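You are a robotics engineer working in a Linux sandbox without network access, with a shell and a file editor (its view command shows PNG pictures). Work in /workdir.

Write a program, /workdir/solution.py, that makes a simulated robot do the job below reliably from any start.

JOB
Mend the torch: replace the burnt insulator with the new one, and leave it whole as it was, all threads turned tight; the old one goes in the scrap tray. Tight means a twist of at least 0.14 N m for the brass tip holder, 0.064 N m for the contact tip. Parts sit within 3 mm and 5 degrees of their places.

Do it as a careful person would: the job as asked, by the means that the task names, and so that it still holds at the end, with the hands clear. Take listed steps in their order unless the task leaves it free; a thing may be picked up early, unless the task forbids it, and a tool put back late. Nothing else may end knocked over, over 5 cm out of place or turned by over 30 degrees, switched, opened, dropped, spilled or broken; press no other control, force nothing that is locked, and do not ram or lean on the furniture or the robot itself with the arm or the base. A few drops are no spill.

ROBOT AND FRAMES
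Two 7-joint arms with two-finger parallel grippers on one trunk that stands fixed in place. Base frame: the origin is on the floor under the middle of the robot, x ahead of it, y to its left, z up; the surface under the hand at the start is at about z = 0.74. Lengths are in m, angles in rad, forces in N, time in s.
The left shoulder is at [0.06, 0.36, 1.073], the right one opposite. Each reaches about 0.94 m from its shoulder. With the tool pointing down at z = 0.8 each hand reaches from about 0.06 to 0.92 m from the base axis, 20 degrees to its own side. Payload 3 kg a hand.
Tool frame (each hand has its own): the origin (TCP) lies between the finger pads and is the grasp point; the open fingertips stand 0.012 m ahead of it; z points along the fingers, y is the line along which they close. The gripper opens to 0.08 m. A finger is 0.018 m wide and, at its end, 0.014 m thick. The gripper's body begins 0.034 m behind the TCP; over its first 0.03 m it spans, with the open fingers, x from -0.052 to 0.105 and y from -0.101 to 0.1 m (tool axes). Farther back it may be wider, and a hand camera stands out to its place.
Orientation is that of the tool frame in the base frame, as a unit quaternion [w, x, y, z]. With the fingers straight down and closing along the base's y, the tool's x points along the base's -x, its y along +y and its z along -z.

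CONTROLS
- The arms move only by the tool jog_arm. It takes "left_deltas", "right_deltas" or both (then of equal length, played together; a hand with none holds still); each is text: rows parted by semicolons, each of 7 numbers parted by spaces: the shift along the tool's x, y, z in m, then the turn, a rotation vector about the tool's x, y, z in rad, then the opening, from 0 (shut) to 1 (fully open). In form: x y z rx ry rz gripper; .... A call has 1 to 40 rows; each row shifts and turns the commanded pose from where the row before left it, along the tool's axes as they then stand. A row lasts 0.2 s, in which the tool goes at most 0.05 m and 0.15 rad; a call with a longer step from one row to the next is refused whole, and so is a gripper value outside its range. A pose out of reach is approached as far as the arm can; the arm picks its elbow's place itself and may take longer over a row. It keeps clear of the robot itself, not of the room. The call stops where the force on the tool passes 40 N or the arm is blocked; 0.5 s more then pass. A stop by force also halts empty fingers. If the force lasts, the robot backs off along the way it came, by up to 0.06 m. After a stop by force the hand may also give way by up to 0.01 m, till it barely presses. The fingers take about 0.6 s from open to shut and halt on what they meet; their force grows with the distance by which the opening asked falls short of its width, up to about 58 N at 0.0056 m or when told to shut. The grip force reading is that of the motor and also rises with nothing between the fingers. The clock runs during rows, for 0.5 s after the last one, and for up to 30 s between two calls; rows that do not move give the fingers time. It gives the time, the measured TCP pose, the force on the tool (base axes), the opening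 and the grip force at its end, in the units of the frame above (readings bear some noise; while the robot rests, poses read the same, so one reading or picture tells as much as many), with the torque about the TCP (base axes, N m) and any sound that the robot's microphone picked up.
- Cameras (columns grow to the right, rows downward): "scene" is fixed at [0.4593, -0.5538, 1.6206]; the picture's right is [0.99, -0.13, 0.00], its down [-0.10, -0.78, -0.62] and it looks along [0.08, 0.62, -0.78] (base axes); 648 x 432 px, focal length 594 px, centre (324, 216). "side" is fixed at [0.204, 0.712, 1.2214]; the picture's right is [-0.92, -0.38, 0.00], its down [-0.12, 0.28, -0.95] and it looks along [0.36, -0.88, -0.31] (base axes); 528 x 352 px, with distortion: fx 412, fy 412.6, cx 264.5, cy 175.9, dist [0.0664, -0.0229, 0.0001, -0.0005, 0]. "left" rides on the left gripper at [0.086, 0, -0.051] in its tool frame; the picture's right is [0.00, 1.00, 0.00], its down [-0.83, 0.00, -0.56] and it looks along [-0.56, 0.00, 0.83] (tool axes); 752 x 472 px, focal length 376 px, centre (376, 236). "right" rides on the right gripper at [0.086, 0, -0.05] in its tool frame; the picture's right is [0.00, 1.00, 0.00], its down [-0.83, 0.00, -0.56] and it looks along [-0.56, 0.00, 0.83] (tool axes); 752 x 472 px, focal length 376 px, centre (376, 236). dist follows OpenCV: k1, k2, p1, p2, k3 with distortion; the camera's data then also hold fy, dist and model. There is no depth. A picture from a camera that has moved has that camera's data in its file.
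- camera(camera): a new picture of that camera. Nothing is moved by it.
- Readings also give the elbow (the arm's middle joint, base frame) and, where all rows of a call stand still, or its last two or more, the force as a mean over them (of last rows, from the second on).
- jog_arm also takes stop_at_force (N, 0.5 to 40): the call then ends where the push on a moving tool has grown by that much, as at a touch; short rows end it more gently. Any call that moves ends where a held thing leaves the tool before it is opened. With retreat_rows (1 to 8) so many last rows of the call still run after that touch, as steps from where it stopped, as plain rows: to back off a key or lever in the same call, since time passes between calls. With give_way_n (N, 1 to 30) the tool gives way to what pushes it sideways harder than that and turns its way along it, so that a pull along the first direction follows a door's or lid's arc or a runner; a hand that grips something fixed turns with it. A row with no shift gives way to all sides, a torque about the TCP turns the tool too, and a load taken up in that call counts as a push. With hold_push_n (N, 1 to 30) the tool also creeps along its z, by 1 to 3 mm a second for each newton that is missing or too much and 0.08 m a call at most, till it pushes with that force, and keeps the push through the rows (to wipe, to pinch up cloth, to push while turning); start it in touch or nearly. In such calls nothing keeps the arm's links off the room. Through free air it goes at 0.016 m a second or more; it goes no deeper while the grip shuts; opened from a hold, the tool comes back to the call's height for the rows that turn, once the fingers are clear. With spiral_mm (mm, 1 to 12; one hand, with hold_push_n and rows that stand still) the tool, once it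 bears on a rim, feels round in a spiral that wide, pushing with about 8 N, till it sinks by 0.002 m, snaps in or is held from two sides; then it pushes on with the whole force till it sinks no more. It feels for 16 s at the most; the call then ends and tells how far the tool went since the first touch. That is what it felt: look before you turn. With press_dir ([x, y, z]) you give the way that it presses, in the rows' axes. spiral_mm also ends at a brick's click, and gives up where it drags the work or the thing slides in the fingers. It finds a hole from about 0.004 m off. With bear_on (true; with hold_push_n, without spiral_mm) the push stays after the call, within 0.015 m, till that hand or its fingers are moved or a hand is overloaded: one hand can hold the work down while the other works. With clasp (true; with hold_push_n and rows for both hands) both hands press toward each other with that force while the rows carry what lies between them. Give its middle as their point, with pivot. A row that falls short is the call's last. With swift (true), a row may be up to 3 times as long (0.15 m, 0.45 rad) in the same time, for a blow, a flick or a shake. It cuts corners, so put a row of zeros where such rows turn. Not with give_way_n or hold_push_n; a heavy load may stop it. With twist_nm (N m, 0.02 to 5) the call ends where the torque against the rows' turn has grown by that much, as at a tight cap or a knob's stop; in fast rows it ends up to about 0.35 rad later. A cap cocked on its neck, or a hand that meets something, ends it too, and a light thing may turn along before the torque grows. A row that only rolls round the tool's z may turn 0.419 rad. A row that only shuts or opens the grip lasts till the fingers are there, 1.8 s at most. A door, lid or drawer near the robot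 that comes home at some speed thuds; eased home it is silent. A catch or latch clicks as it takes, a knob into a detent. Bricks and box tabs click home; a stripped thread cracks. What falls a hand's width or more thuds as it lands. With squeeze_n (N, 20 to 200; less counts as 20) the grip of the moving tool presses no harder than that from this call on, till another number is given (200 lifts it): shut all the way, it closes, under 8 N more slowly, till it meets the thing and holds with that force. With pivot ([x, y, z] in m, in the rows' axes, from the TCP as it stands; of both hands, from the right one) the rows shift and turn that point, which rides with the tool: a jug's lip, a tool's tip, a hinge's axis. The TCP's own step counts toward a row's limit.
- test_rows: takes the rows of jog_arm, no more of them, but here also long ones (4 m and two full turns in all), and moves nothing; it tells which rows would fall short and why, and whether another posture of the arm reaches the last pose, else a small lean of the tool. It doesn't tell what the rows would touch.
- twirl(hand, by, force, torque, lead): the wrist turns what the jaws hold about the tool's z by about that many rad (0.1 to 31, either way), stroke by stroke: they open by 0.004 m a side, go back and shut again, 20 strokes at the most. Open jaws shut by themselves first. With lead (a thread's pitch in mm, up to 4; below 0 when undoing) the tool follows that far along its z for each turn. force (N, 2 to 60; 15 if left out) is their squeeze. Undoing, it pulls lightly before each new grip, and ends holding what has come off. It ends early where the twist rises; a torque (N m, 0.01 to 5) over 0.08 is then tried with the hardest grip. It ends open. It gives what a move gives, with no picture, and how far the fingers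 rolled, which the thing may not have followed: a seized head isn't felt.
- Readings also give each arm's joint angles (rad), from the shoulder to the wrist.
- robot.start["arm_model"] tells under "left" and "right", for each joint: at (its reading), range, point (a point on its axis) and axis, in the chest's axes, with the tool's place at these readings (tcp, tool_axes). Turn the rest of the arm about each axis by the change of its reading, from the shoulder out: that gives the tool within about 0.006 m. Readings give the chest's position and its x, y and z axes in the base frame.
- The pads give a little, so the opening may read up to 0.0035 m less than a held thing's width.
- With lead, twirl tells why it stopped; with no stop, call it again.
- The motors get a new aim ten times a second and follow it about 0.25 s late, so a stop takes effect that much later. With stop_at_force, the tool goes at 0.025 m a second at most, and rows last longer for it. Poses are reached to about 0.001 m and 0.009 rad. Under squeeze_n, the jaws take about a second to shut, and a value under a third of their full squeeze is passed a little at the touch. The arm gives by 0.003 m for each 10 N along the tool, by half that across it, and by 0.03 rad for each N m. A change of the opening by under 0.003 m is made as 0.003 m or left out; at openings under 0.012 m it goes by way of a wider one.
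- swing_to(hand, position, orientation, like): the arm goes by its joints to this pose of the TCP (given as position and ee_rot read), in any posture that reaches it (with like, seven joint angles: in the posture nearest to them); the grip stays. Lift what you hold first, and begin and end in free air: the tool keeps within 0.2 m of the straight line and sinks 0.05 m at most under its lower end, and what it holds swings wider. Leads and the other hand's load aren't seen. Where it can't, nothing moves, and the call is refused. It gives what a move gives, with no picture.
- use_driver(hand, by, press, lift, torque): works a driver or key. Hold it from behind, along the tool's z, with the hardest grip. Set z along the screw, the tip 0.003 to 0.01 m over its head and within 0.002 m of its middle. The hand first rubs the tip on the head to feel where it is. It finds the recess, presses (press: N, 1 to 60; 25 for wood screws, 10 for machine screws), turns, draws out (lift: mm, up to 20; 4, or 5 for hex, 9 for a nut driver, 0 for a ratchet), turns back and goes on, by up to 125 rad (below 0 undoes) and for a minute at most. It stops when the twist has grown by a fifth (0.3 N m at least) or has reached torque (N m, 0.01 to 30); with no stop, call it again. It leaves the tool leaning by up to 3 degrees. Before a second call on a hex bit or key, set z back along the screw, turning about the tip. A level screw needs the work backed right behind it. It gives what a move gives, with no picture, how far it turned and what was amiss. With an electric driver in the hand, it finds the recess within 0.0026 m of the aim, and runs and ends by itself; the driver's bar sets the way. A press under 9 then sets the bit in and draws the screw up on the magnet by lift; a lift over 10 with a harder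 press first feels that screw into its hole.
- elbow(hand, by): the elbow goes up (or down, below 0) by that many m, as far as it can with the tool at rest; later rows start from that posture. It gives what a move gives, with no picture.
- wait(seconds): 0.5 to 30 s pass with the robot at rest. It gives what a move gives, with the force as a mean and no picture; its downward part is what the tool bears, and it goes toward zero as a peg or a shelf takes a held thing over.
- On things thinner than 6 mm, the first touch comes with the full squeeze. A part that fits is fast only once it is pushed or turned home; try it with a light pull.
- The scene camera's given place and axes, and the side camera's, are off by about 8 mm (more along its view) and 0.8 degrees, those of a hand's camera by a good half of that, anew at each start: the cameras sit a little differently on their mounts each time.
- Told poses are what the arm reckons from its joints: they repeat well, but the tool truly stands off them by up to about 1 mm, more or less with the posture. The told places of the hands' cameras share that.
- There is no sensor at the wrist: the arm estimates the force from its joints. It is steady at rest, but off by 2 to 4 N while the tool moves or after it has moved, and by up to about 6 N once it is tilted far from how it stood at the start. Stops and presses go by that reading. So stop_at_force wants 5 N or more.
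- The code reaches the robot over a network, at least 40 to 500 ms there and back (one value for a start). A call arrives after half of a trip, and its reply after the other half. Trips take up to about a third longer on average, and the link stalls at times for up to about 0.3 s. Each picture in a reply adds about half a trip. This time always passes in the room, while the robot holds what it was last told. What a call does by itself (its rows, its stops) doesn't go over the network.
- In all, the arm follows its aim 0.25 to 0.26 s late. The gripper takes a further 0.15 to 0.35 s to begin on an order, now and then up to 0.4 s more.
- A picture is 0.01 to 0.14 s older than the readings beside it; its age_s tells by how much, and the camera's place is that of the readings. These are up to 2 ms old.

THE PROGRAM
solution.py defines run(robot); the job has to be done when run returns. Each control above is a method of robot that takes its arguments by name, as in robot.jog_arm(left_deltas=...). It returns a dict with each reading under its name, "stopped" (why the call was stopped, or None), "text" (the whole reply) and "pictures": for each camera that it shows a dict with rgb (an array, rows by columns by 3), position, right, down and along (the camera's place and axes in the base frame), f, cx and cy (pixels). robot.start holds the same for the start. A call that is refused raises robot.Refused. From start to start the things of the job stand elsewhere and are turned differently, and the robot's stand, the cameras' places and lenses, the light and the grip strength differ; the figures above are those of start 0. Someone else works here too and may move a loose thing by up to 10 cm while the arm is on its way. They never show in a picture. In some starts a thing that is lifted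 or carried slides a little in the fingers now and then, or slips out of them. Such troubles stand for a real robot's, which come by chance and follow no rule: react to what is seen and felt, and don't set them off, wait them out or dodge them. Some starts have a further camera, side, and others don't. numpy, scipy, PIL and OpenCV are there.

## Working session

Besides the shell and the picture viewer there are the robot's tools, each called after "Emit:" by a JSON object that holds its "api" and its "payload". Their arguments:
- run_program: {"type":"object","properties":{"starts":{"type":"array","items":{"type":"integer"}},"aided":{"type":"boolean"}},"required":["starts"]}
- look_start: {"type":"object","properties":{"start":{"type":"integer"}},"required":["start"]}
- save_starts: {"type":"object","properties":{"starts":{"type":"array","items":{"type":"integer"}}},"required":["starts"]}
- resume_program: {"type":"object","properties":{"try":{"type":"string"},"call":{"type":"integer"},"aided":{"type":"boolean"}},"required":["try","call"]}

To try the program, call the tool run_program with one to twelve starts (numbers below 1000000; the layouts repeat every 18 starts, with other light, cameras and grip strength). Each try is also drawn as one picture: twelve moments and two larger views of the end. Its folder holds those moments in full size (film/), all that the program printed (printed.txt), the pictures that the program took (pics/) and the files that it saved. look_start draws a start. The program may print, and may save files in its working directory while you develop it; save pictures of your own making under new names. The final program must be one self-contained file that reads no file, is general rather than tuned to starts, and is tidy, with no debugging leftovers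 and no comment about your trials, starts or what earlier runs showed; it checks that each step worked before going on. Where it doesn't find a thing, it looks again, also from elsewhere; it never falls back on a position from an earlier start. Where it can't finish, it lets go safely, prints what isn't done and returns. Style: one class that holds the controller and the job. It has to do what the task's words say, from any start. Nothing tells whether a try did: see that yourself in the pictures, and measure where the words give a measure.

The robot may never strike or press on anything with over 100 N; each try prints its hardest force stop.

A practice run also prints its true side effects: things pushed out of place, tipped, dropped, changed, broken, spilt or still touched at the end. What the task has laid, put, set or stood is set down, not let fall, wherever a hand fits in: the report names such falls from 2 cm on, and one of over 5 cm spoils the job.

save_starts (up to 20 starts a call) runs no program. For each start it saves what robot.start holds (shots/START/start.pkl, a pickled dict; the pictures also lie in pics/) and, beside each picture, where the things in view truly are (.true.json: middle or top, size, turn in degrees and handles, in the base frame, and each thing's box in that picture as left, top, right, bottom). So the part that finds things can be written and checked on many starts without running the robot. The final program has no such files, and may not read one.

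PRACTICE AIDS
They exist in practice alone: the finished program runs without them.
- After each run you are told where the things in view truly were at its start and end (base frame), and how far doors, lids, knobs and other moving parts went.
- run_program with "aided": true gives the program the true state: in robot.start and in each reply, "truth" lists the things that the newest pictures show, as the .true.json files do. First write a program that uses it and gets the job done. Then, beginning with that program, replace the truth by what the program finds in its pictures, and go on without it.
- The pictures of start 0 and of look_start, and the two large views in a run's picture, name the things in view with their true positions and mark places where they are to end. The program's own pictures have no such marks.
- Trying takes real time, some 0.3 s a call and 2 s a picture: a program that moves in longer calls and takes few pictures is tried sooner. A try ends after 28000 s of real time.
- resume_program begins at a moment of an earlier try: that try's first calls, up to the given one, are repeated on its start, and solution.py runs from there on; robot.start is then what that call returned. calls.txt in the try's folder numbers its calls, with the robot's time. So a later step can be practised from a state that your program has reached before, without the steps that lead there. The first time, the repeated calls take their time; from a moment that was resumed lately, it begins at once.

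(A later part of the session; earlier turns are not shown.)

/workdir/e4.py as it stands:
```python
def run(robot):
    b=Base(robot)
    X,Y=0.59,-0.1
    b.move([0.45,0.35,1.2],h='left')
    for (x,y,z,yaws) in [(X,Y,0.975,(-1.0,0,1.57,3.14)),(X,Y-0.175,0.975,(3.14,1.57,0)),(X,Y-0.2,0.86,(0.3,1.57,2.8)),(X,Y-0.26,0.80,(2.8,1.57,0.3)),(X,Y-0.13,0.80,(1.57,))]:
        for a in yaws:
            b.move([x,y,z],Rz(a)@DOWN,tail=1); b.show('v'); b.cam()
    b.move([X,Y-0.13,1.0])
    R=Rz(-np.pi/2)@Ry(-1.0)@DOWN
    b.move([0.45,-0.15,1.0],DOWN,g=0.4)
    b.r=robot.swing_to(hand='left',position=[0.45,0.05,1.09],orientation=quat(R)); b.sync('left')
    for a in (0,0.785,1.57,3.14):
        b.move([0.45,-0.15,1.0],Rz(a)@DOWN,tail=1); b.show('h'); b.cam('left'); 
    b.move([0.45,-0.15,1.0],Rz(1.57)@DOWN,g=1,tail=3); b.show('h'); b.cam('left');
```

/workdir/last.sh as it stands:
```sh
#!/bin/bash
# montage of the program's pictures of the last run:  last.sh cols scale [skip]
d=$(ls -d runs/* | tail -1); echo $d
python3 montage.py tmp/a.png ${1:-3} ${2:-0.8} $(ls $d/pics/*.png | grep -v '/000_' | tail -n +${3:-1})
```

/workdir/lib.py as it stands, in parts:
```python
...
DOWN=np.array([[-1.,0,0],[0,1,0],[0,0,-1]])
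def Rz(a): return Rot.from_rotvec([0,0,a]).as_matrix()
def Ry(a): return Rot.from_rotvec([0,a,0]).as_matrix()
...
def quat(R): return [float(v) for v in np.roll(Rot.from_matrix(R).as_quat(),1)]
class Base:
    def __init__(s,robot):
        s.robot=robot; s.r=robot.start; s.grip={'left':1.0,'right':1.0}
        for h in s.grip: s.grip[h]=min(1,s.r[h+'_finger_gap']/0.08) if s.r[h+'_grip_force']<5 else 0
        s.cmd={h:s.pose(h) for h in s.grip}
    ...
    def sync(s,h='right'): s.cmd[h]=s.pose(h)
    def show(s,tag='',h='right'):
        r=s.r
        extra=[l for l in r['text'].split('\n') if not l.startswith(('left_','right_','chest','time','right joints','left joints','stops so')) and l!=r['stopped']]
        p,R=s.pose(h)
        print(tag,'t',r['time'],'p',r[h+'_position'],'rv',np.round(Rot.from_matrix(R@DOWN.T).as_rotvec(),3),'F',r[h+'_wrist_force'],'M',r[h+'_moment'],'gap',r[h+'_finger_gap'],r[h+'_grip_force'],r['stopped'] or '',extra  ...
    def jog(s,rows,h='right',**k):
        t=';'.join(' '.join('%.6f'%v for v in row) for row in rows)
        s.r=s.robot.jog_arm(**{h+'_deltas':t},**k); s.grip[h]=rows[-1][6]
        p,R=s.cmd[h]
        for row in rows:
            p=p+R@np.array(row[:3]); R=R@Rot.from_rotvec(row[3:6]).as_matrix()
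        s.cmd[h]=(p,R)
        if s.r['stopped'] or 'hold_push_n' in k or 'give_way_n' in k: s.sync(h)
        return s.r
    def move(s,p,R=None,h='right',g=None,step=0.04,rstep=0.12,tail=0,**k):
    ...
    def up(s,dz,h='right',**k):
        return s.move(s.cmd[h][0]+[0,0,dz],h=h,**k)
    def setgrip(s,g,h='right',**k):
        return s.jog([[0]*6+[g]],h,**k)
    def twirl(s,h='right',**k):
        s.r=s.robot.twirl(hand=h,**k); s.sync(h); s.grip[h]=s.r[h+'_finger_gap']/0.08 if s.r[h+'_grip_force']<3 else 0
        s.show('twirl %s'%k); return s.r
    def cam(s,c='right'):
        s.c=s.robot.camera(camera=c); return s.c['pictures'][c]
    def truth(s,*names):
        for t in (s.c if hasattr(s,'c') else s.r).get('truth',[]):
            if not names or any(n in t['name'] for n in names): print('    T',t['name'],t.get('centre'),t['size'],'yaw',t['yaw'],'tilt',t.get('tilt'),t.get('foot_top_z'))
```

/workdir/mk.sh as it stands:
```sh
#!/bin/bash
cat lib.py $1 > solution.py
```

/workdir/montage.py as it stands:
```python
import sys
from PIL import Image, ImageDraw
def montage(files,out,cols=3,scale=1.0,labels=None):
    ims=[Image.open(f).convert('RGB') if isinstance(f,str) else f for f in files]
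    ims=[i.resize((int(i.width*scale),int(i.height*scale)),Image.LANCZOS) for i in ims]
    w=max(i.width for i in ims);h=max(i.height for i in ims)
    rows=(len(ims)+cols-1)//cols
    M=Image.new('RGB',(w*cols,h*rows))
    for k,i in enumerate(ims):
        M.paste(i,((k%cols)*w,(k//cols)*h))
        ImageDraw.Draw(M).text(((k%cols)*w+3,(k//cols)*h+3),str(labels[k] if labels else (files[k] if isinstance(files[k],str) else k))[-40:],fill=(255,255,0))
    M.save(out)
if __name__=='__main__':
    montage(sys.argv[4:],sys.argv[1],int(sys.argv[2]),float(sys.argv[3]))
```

View /workdir/tmp/a.png

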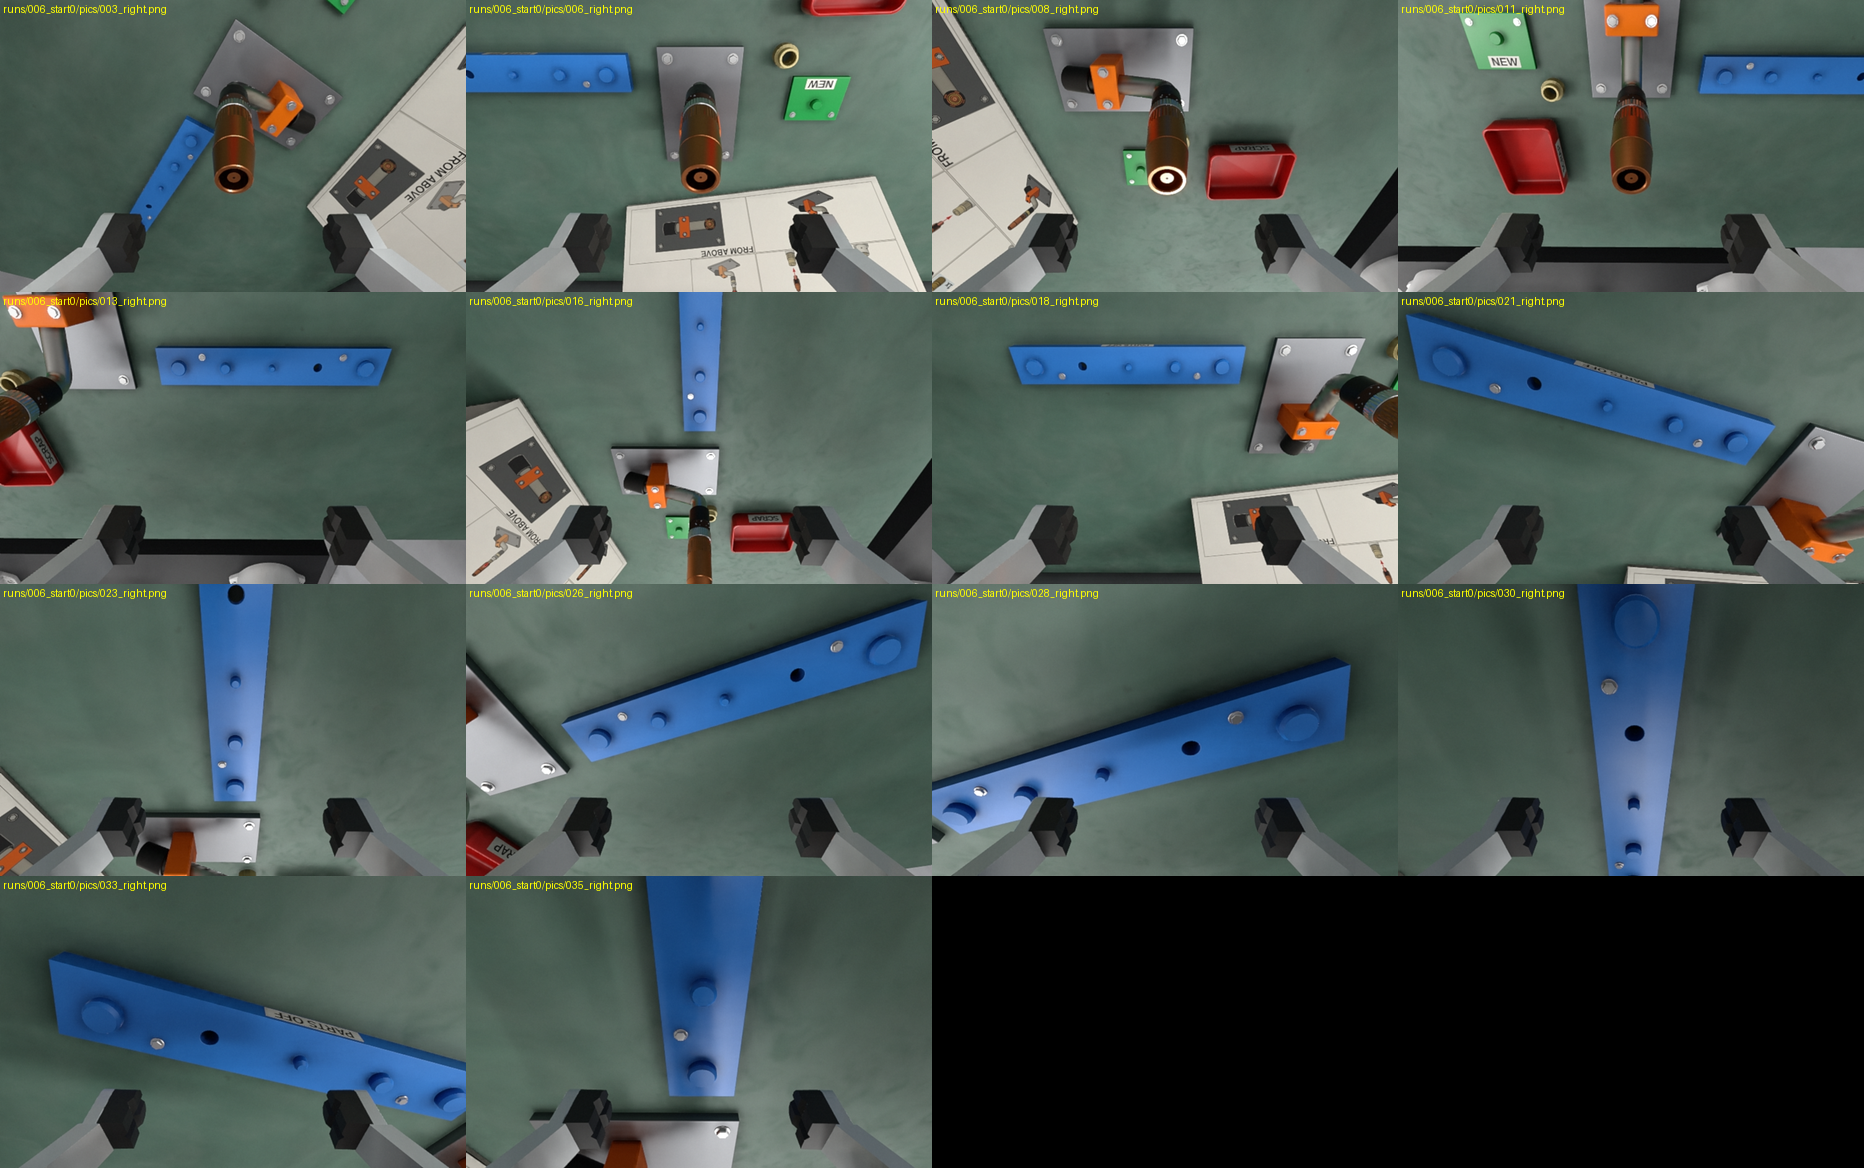

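View /workdir/tmp/b.png

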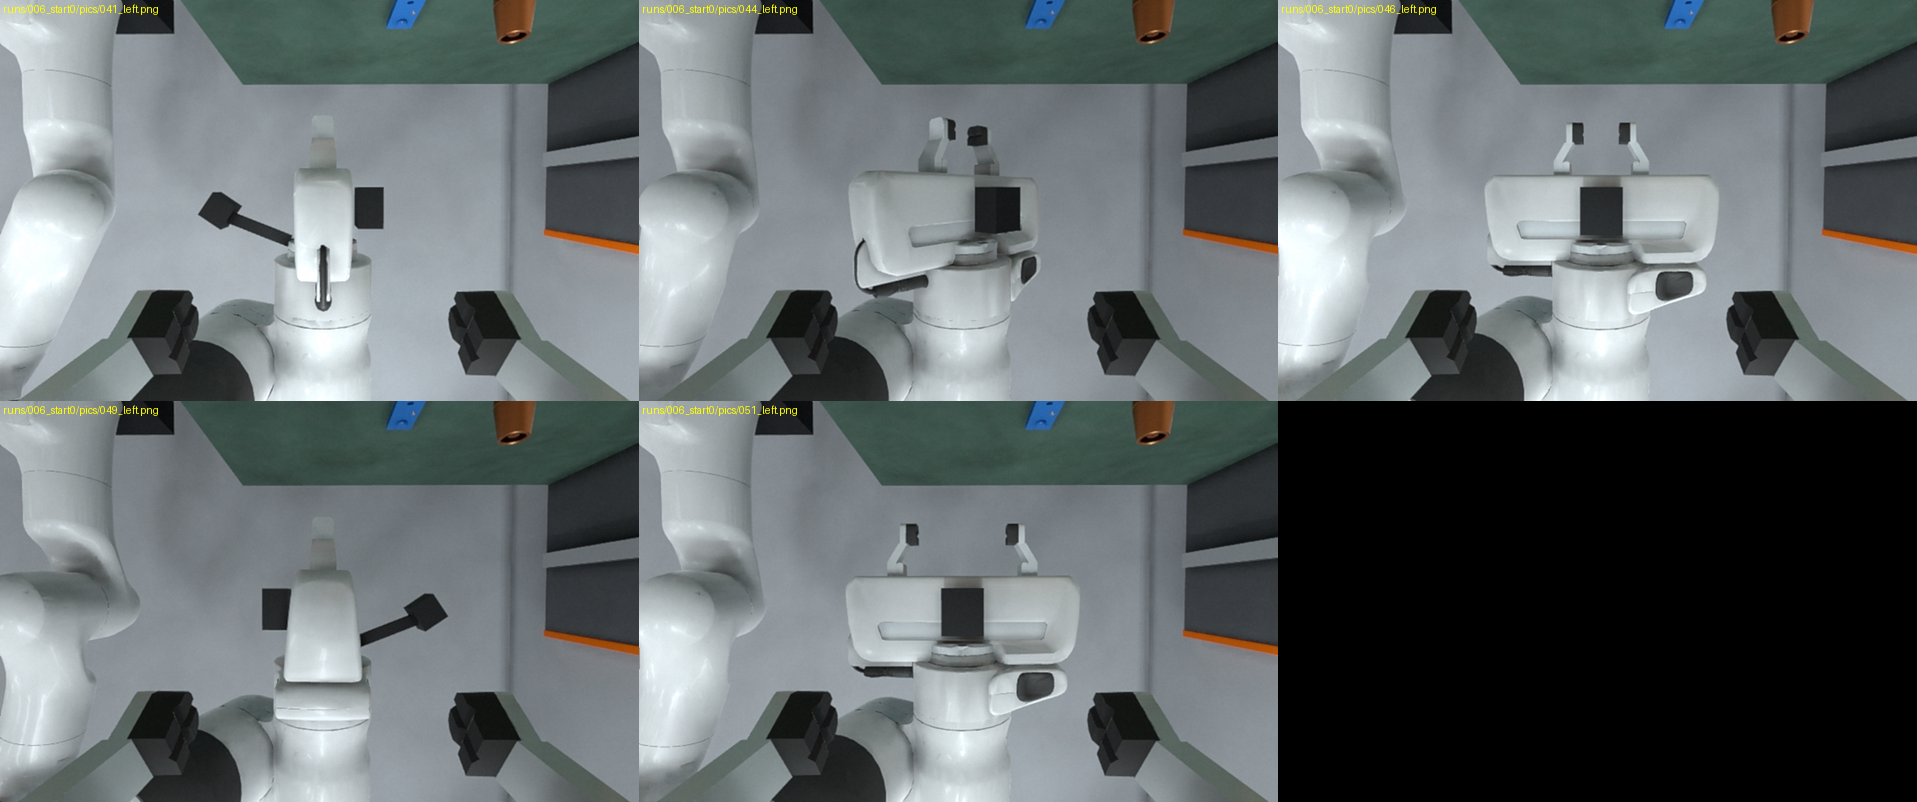

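```bash
cd /workdir; cat > off.py <<'E'
import json,glob,numpy as np,cv2
from PIL import Image
from scipy.spatial.transform import Rotation as Rot
np.set_printoptions(suppress=True,precision=4,linewidth=200)
def load(f):
    d=json.load(open(f.replace('.png','.json')))
    for k in('position','right','down','along'): d[k]=np.array(d[k])
    d['rgb']=np.array(Image.open(f).convert('RGB')); d['file']=f
    return d
def frame(v,e=np.zeros(6)):
    C=np.c_[v['right'],v['down'],v['along']]; U,_,Vt=np.linalg.svd(C); C=U@Vt
    return v['position']+C@e[:3],C@Rot.from_rotvec(e[3:6]).as_matrix()
def proj(v,P,e=np.zeros(6)):
    o,C=frame(v,e); q=(np.asarray(P)-o)@C
    return q[...,:2]/q[...,2:]*v['f']+[v['cx']-.5,v['cy']-.5]
def back(v,uv,z,e=np.zeros(6)):
    o,C=frame(v,e); uv=np.asarray(uv,float)
    d=np.concatenate([(uv-[v['cx']-.5,v['cy']-.5])/v['f'],np.ones(uv.shape[:-1]+(1,))],-1)@C.T
    return o+d*((z-o[2])/d[...,2:])
def ortho(v,x0,x1,y0,y1,z,res,e=np.zeros(6)):
    xs=np.arange(x0,x1,res);ys=np.arange(y0,y1,res)
    G=np.stack(np.meshgrid(xs,ys,[z],indexing='ij'),-1)[:,:,0]
    uv=proj(v,G,e).astype(np.float32)
    return cv2.remap(v['rgb'],uv[...,0],uv[...,1],cv2.INTER_CUBIC)
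E
cat > o1.py <<'E'
from off import *
from scipy.optimize import least_squares
V=[load(f) for f in sorted(glob.glob('runs/006_start0/pics/*right.png'))[1:]]
# blob features: dark hole, tip centre, bolts
def blob(v,uv,r,dark):
    g=v['rgb'].astype(float); g=g[...,2] if dark else g[...,0]
    u,w=uv
    for it in range(4):
        iu,iw=int(round(u)),int(round(w))
        if iu<r or iw<r or iu>=752-r or iw>=472-r: return None
        p=g[iw-r:iw+r+1,iu-r:iu+r+1]
        bg=np.median(np.r_[p[0],p[-1],p[:,0],p[:,-1]])
        d=(bg-p) if dark else (p-bg)
        top=np.percentile(d,95)
        m=np.clip(d/top*2.0-.5,0,1) if dark else np.clip(d/top*5-.5,0,1)
        yy,xx=np.mgrid[-r:r+1,-r:r+1]
        u=iu+(m*xx).sum()/m.sum(); w=iw+(m*yy).sum()/m.sum()
    return np.array([u,w])
v=V[6]
pts={'hole':((1082-932)/.62,(366-292)/.62),'b1':((1062-932)/.62,(376-292)/.62),'b2':((1197-932)/.62,(376-292)/.62)}
P={k:back(v,p,0.752) for k,p in pts.items()}
print(P)
e=np.zeros(6)
for it in range(3):
    obs=[]
    for i,v in enumerate(V):
        for k in P:
            uv=proj(v,P[k],e); dist=np.linalg.norm(P[k]-v['position'])
            b=blob(v,uv,int(0.010/dist*376),k=='hole')
            if b is not None and np.isfinite(b).all() and b[1]<345: obs.append((i,k,b))
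    ks=list(P)
    def res(x):
        return np.r_[np.concatenate([proj(V[i],x[6+3*ks.index(k):][:3],x[:6])-b for i,k,b in obs]),x[:3]/0.004,x[3:6]/0.008]
    s=least_squares(res,np.r_[e,np.concatenate([P[k] for k in ks])],loss='soft_l1',x_scale=1e-3)
    e=s.x[:6]; P={k:s.x[6+3*j:][:3] for j,k in enumerate(ks)}
    print(e,P); print(np.round(s.fun,1))
np.save('tmp/e0.npy',e)
ims=[Image.fromarray(ortho(V[i],0.555,0.625,-0.41,-0.14,P['hole'][2],0.0002,e)) for i in (7,9,10,12)]
from montage import montage
montage(ims,'tmp/a.png',1)
E
python3 o1.py
```

```text
{'hole': array([ 0.5879, -0.3731,  0.752 ]), 'b1': array([ 0.5999, -0.3996,  0.752 ]), 'b2': array([ 0.6004, -0.237 ,  0.752 ])}
[-0.0007 -0.0007 -0.0006 -0.0038 -0.0011  0.    ] {'hole': array([ 0.5891, -0.3751,  0.7481]), 'b1': array([ 0.6018, -0.4008,  0.7537]), 'b2': array([ 0.6005, -0.2379,  0.7518])}
[  1.2  -2.   -0.7  -0.3  -1.3   0.   -0.    0.4  -0.7  -0.9   0.1  -0.4  -0.3   1.2   0.2   0.1  -0.2  -0.7  -0.2   2.3  -0.   -0.4   0.4   0.8   0.5   4.8   3.1 -14.3 -14.3   3.2  -0.2  -0.3   0.5
   2.6   1.7   3.6   1.8   0.2   0.    7.5  -3.4  -3.1   1.6   0.  -23.8 -27.1  -0.3   0.7   1.6  -8.1 -12.2  -1.7  -0.2  -0.2  -0.1  -0.5  -0.1   0. ]
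[-0.0008 -0.0006 -0.0006 -0.0034 -0.0006  0.0007] {'hole': array([ 0.5891, -0.3751,  0.7481]), 'b1': array([ 0.6024, -0.4001,  0.7561]), 'b2': array([ 0.6005, -0.238 ,  0.7517])}
[  1.1  -1.8  -0.8  -0.2  -1.4   0.1  -0.2   0.4  -0.8  -0.9   0.6  -0.4  -0.3   1.3   0.1   0.1  -0.4  -0.5  -0.3   4.5  -0.2  -0.4   0.3   0.8   1.2   1.4   2.5 -12.7  -9.6   3.5  -0.2  -0.4   1.5
   3.1   1.9   3.6   1.9   0.2  -0.3  10.2  -3.6  -3.7   1.7   0.  -24.1 -13.8  -0.2   0.6   1.4  -5.8 -27.5  -1.4  -0.2  -0.2  -0.1  -0.4  -0.1   0.1]
[-0.0009 -0.0007 -0.0006 -0.0037 -0.0003  0.001 ] {'hole': array([ 0.5891, -0.3751,  0.748 ]), 'b1': array([ 0.6028, -0.3999,  0.7572]), 'b2': array([ 0.6005, -0.238 ,  0.7517])}
[  1.1  -1.9  -0.9  -0.2  -1.5   0.1  -0.3   0.4  -0.9  -0.9   0.8  -0.5  -0.3   1.4   0.1   0.1  -0.4  -0.5  -0.4   5.6  -0.3  -0.4   0.4   0.9   1.2   0.8   2.5 -12.7 -16.8   2.8  -0.2  -0.3   2.
   3.3   2.    3.7   2.1   0.1  -0.4  11.7  -3.4  -3.5   1.9  -0.  -27.8 -19.3  -0.1   0.7   1.5  -2.5 -30.7  -1.4  -0.2  -0.2  -0.2  -0.5  -0.    0.1]
```

View /workdir/tmp/a.png

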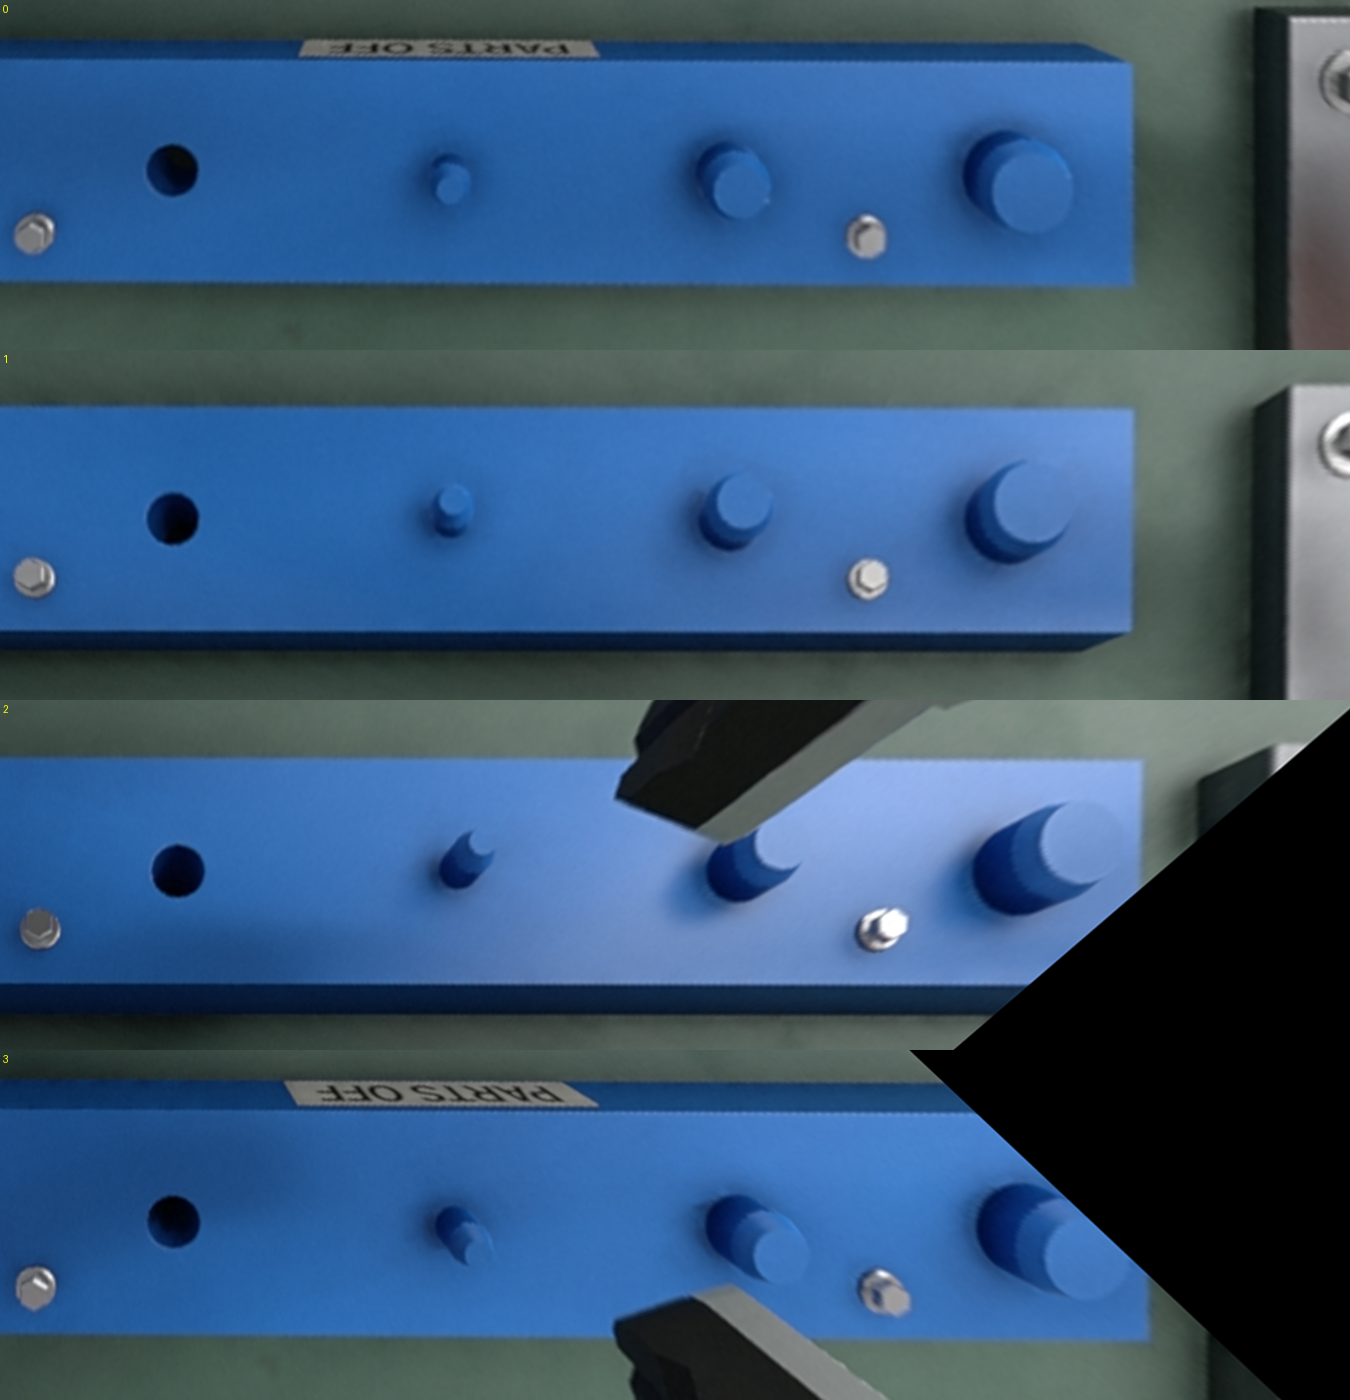

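```bash
cd /workdir; cat > e5.py <<'E'
def run(robot):
    b=Base(robot)
    X,Y=0.59,-0.1
    R=Rz(-np.pi/2)@Ry(-1.0)@DOWN
    b.r=robot.swing_to(hand='left',position=[X,Y+0.15,0.94],orientation=quat(R)); b.sync('left')
    W=Rz(np.pi/2)@DOWN
    b.move([X,Y,0.97],W,g=0.5,tail=1)
    b.move([X,Y,0.906],step=0.015,tail=1); b.show('a')
    b.setgrip(0,squeeze_n=30); b.show('grip')
    b.move([X,Y,0.985],step=0.008,tail=1); b.show('pull')
    b.move([X,Y-0.33,0.985]); 
    b.move([X,Y-0.33,0.805],tail=1); b.show('over');b.cam()
    b.move([X,Y-0.33,0.78],step=0.003,stop_at_force=6); b.show('down'); b.cam(); b.truth('nozzle')
    b.setgrip(0.5); b.show('open'); b.cam(); b.truth('nozzle')
    b.up(0.18)
    b.move([X,Y+0.06,0.94],h='left',tail=1); b.cam('left'); b.truth()
    b.move([X,Y+0.15,0.94],h='left',tail=1)
    b.move([X,Y,0.97],tail=1); b.cam()
    b.move([X,Y,0.94],tail=1); b.cam()
    b.move([X,Y,0.922],tail=1,g=0.3); b.cam(); b.cam('left')
E
./mk.sh e5.py
```

```text
(no output)
```

Emit:
{"api": "run_program", "payload": {"starts": [0], "aided": true}}

```text
start 0: the program ran to its end; ended at 33 s after 23 calls; force stops 0; side effects: none; picture: runs/007_start0/film.png
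truly, at the start (base frame, m): new insulator middle [0.57, -0.001, 0.75], turned 67.0 degrees; steel nozzle ring middle [0.59, -0.1, 0.861], turned -90.0 degrees; contact tip middle [0.59, -0.1, 0.917], turned -90.0 degrees; gas nozzle middle [0.59, -0.1, 0.902], turned -90.0 degrees; burnt insulator middle [0.59, -0.1, 0.855], turned -90.0 degrees; torch scrap top [0.467, 0.049, 0.744], turned 2.0 degrees
truly, at the end (base frame, m): new insulator middle [0.57, -0.001, 0.75], turned 67.0 degrees; steel nozzle ring middle [0.59, -0.1, 0.861], turned -90.0 degrees; gas diffuser middle [0.59, -0.1, 0.874], turned -90.0 degrees; brass tip holder middle [0.59, -0.1, 0.895], turned -90.0 degrees; contact tip middle [0.59, -0.1, 0.917], turned -90.0 degrees; gas nozzle middle [0.598, -0.587, 0.754], turned 178.0 degrees; burnt insulator middle [0.59, -0.1, 0.855], turned -90.0 degrees; torch scrap top [0.467, 0.049, 0.744], turned 2.0 degrees; scrap tray middle [0.467, 0.049, 0.755], turned 2.0 degrees; leaflet middle [0.888, -0.007, 0.873], turned -80.0 degrees
a t 9.8 p [0.5901, -0.1004, 0.9062] rv [-0.004  0.002  1.565] F [0.6, 1.1, 1.3] M [0.03, 0.08, 0.01] gap 0.04 0.1  
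grip t 11.6 p [0.5898, -0.1005, 0.9062] rv [-0.004  0.002  1.574] F [0.3, 1.1, 1.3] M [0.05, 0.07, -0.01] gap 0.0267 28.1  
pull t 14.4 p [0.5897, -0.1003, 0.9851] rv [-0.002  0.     1.574] F [-0.1, -0.7, -1.1] M [0.19, -0.04, -0.13] gap 0.0254 28.3  ['heard: pop']
over t 19.2 p [0.594, -0.4325, 0.816] rv [-0.013 -0.009  1.568] F [1.1, -3.9, 22.1] M [0.09, 0.11, -0.01] gap 0.0259 26.3  
down t 20.9 p [0.5916, -0.4319, 0.8053] rv [-0.007 -0.004  1.568] F [-0.2, -1.0, 2.2] M [0.1, 0.02, 0.01] gap 0.0266 29.0 stopped in row 4 (right hand): the force on the tool changed by as much as was asked; the commanded pose now lies on the row's line, as far along as the tool got 
    T steel nozzle ring [0.59, -0.1, 0.861] [0.028, 0.028, 0.011] yaw -90.0 tilt 0 [0.856, 0.867]
    T gas nozzle [0.592, -0.429, 0.796] [0.027, 0.027, 0.069] yaw -97.0 tilt 30 [0.758, 0.833]
open t 22.1 p [0.5903, -0.4303, 0.8049] rv [0.002 0.002 1.568] F [-0.2, 0.4, 1.2] M [0.01, -0.07, 0.01] gap 0.0405 0.1  
    T steel nozzle ring [0.59, -0.1, 0.861] [0.028, 0.028, 0.011] yaw -90.0 tilt 0 [0.856, 0.867]
    T gas nozzle [0.597, -0.55, 0.767] [0.027, 0.027, 0.069] yaw 131.0 tilt 119 [0.735, 0.799]
    T new insulator [0.57, -0.001, 0.75] [0.027, 0.027, 0.02] yaw 67.0 tilt 0 [0.74, 0.76]
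    T steel nozzle ring [0.59, -0.1, 0.861] [0.028, 0.028, 0.011] yaw -90.0 tilt 0 [0.856, 0.867]
    T gas diffuser [0.59, -0.1, 0.874] [0.021, 0.021, 0.018] yaw -90.0 tilt 0 [0.865, 0.883]
    T brass tip holder [0.59, -0.1, 0.895] [0.019, 0.019, 0.025] yaw -90.0 tilt 0 [0.883, 0.908]
    T contact tip [0.59, -0.1, 0.917] [0.012, 0.012, 0.034] yaw -90.0 tilt 0 [0.9, 0.934]
    T gas nozzle [0.598, -0.587, 0.754] [0.027, 0.027, 0.069] yaw 178.0 tilt 90 [0.737, 0.77]
    T burnt insulator [0.59, -0.1, 0.855] [0.027, 0.027, 0.02] yaw -90.0 tilt 0 [0.845, 0.865]
    T torch scrap None [0.114, 0.084] yaw 2.0 tilt None None
    T scrap tray [0.467, 0.049, 0.755] [0.12, 0.09, 0.03] yaw 2.0 tilt 0 [0.74, 0.77]
    T leaflet [0.888, -0.007, 0.873] [0.42, 0.193, 0.265] yaw -80.0 tilt 0 [0.74, 1.005]
```

```bash
cd /workdir; ./last.sh 4 0.62; d=$(ls -d runs/* | tail -1); python3 -c "
from PIL import Image
import glob
f=sorted(glob.glob('$d/pics/*left.png'))[1]
Image.open(f).crop((326,60,426,340)).rotate(180).resize((400,1120),Image.BICUBIC).save('tmp/b.png')"
```

```text
runs/007_start0
```

View /workdir/tmp/a.png

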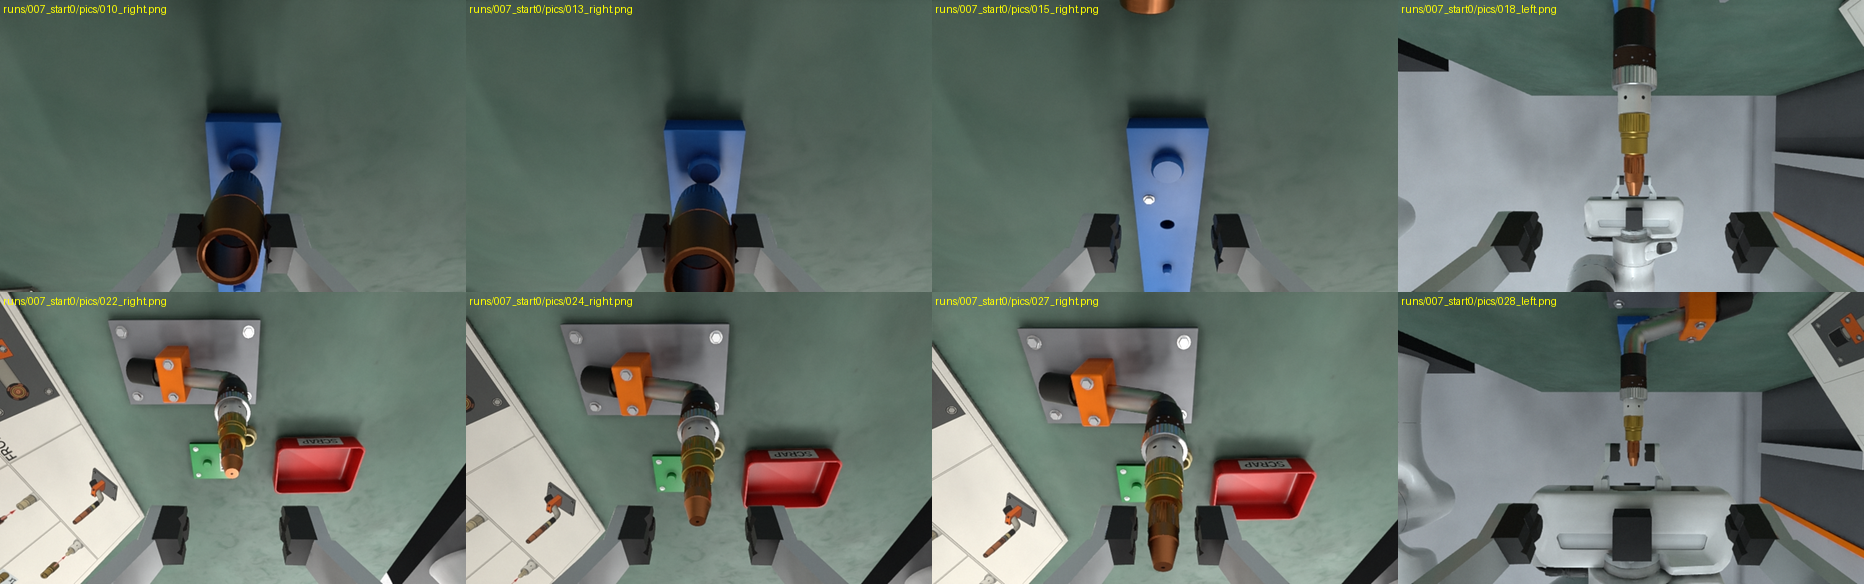

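View /workdir/tmp/b.png

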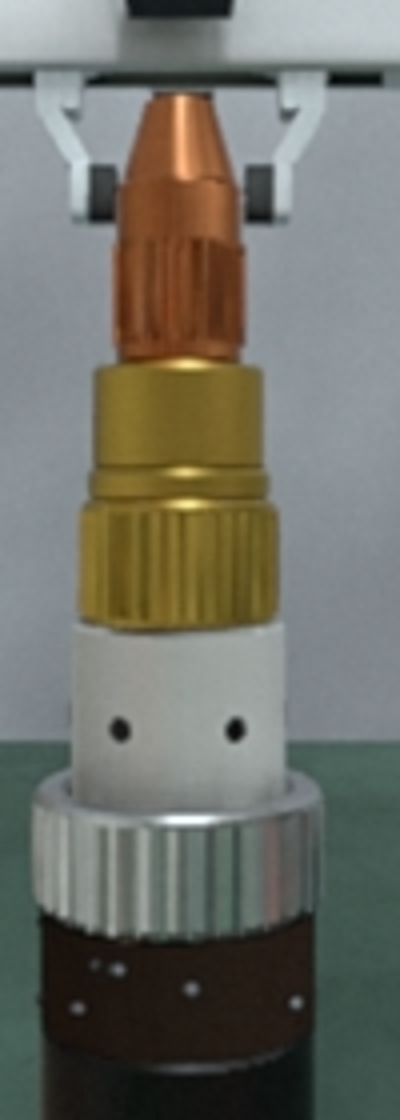

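```bash
cd /workdir; python3 - <<'E'
s=open('lib.py').read()
s=s.replace("for t in (s.c if hasattr(s,'c') else s.r).get('truth',[]):","for t in s.last.get('truth',[]):")
s=s.replace("s.c=s.robot.camera(camera=c); return","s.last=s.c=s.robot.camera(camera=c); return")
s=s.replace("s.r=s.robot.jog_arm(","s.last=s.r=s.robot.jog_arm(").replace("s.r=s.robot.twirl(","s.last=s.r=s.robot.twirl(").replace("s.r=robot.start;","s.last=s.r=robot.start;")
s=s.replace("if s.r['stopped'] or 'hold_push_n'","if s.r['stopped'] or 'hold_push_n'")
open('lib.py','w').write(s)
E
cat > e6.py <<'E'
def run(robot):
    b=Base(robot)
    X,Y=0.59,-0.1
    R=Rz(-np.pi/2)@Ry(-1.0)@DOWN
    b.r=robot.swing_to(hand='left',position=[X,Y+0.15,0.94],orientation=quat(R)); b.sync('left')
    W=Rz(np.pi/2)@DOWN
    b.move([X,Y,0.97],W,g=0.5,tail=1); b.cam('left')
    for sq,step in ((200,0.002),(200,0.008),(30,0.002),(30,0.008)):
        print('----',sq,step)
        b.move([X,Y,0.906],W,step=0.015,tail=1); b.show('a')
        b.setgrip(0,squeeze_n=sq); b.show('grip')
        b.move([X,Y,0.93],step=step,tail=1); b.show('pull'); b.truth('gas nozzle')
        b.move([X,Y,0.985],step=0.008,tail=1); b.show('pull'); b.truth('gas nozzle')
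        b.move([X,Y,0.93],step=0.005,stop_at_force=8); b.show('push'); b.truth('gas nozzle')
        for i in range(5):
            b.up(-0.004,step=0.002,tail=2); b.show('push'); b.truth('gas nozzle')
        b.jog([[0]*6+[0]]*8,hold_push_n=20); b.show('home'); b.truth('gas nozzle')
        b.setgrip(0.5)
E
./mk.sh e6.py
```

```text
(no output)
```

Emit:
{"api": "run_program", "payload": {"starts": [0], "aided": true}}

```text
start 0: the program ran to its end; ended at 100 s after 51 calls; force stops 0; side effects: torch nozzle is still touched; picture: runs/008_start0/film.png
truly, at the start (base frame, m): new insulator middle [0.57, -0.001, 0.75], turned 67.0 degrees; steel nozzle ring middle [0.59, -0.1, 0.861], turned -90.0 degrees; contact tip middle [0.59, -0.1, 0.917], turned -90.0 degrees; gas nozzle middle [0.59, -0.1, 0.902], turned -90.0 degrees; burnt insulator middle [0.59, -0.1, 0.855], turned -90.0 degrees; torch scrap top [0.467, 0.049, 0.744], turned 2.0 degrees
truly, at the end (base frame, m): new insulator middle [0.57, -0.001, 0.75], turned 67.0 degrees; steel nozzle ring middle [0.59, -0.1, 0.861], turned -90.0 degrees; gas nozzle middle [0.59, -0.1, 0.901], turned -90.0 degrees; burnt insulator middle [0.59, -0.1, 0.855], turned -90.0 degrees; torch scrap top [0.467, 0.049, 0.744], turned 2.0 degrees; scrap tray middle [0.467, 0.049, 0.755], turned 2.0 degrees; leaflet middle [0.888, -0.007, 0.873], turned -80.0 degrees
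gas nozzle [0.59, -0.1, 0.905] [0.027, 0.027, 0.069] yaw -90.0 tilt 0 [0.87, 0.94]
home t 76.0 p [0.5899, -0.1001, 0.9012] rv [-0.007  0.     1.569] F [-2.5, -2.6, 18.6] M [0.08, 0.13, 0.03] gap 0.0267 28.0  ['heard: snap']
    T gas nozzle [0.59, -0.1, 0.901] [0.027, 0.027, 0.069] yaw -90.0 tilt 0 [0.867, 0.936]
---- 30 0.008
a t 79.0 p [0.59, -0.0999, 0.9011] rv [0.002 0.002 1.568] F [0.1, -1.0, 9.3] M [0.24, 0.07, -0.07] gap 0.0397 0.1  
grip t 80.7 p [0.5901, -0.0998, 0.9011] rv [0.002 0.    1.568] F [-0.3, 0.6, 7.9] M [0.24, -0.09, -0.01] gap 0.0267 28.4  
pull t 82.3 p [0.5892, -0.0997, 0.921] rv [0.    0.009 1.568] F [0.2, -0.5, 0.8] M [0.18, 0.13, -0.17] gap 0.0267 28.9  ['heard: pop']
    T gas nozzle [0.59, -0.1, 0.921] [0.027, 0.027, 0.069] yaw -90.0 tilt 1 [0.887, 0.956]
pull t 84.5 p [0.5896, -0.1003, 0.9766] rv [0.    0.009 1.568] F [0.0, 1.1, -0.1] M [0.04, 0.03, -0.04] gap 0.0267 28.5  
    T gas nozzle [0.59, -0.1, 0.977] [0.027, 0.027, 0.069] yaw -90.0 tilt 1 [0.942, 1.012]
push t 87.5 p [0.5895, -0.1004, 0.9211] rv [0.    0.009 1.568] F [0.0, -0.6, 0.3] M [0.28, 0.13, 0.06] gap 0.0267 28.5  
    T gas nozzle [0.59, -0.1, 0.921] [0.027, 0.027, 0.069] yaw -90.0 tilt 1 [0.887, 0.956]
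push t 89.2 p [0.5895, -0.0998, 0.9186] rv [0.    0.004 1.568] F [0.9, 1.9, 2.3] M [0.36, 0.02, 0.02] gap 0.0267 28.7  
    T gas nozzle [0.59, -0.1, 0.919] [0.027, 0.027, 0.069] yaw -90.0 tilt 0 [0.884, 0.953]
push t 90.8 p [0.5896, -0.0997, 0.9165] rv [0.    0.004 1.571] F [0.2, 1.0, 5.2] M [0.22, 0.11, 0.08] gap 0.0267 28.4  
    T gas nozzle [0.59, -0.1, 0.917] [0.027, 0.027, 0.069] yaw -90.0 tilt 0 [0.882, 0.951]
push t 92.5 p [0.5894, -0.0997, 0.911] rv [0.    0.004 1.568] F [0.6, 2.9, 4.4] M [0.2, 0.12, 0.12] gap 0.0267 28.3  
    T gas nozzle [0.59, -0.1, 0.911] [0.027, 0.027, 0.069] yaw -90.0 tilt 0 [0.877, 0.946]
push t 94.1 p [0.5895, -0.0998, 0.9098] rv [0.    0.004 1.568] F [-0.8, 2.6, 8.7] M [0.2, 0.08, 0.08] gap 0.0267 28.2  
    T gas nozzle [0.59, -0.1, 0.91] [0.027, 0.027, 0.069] yaw -90.0 tilt 0 [0.875, 0.945]
push t 95.8 p [0.59, -0.1, 0.9088] rv [-0.002  0.002  1.568] F [-0.6, 1.2, 13.9] M [0.23, -0.02, 0.06] gap 0.0267 28.4  
    T gas nozzle [0.59, -0.1, 0.909] [0.027, 0.027, 0.069] yaw -90.0 tilt 0 [0.874, 0.944]
home t 98.0 p [0.5897, -0.0999, 0.9012] rv [0.    0.    1.568] F [-2.9, -1.1, 19.6] M [0.3, 0.17, 0.04] gap 0.0267 28.1  ['heard: snap']
    T gas nozzle [0.59, -0.1, 0.901] [0.027, 0.027, 0.069] yaw -90.0 tilt 0 [0.867, 0.936]
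```

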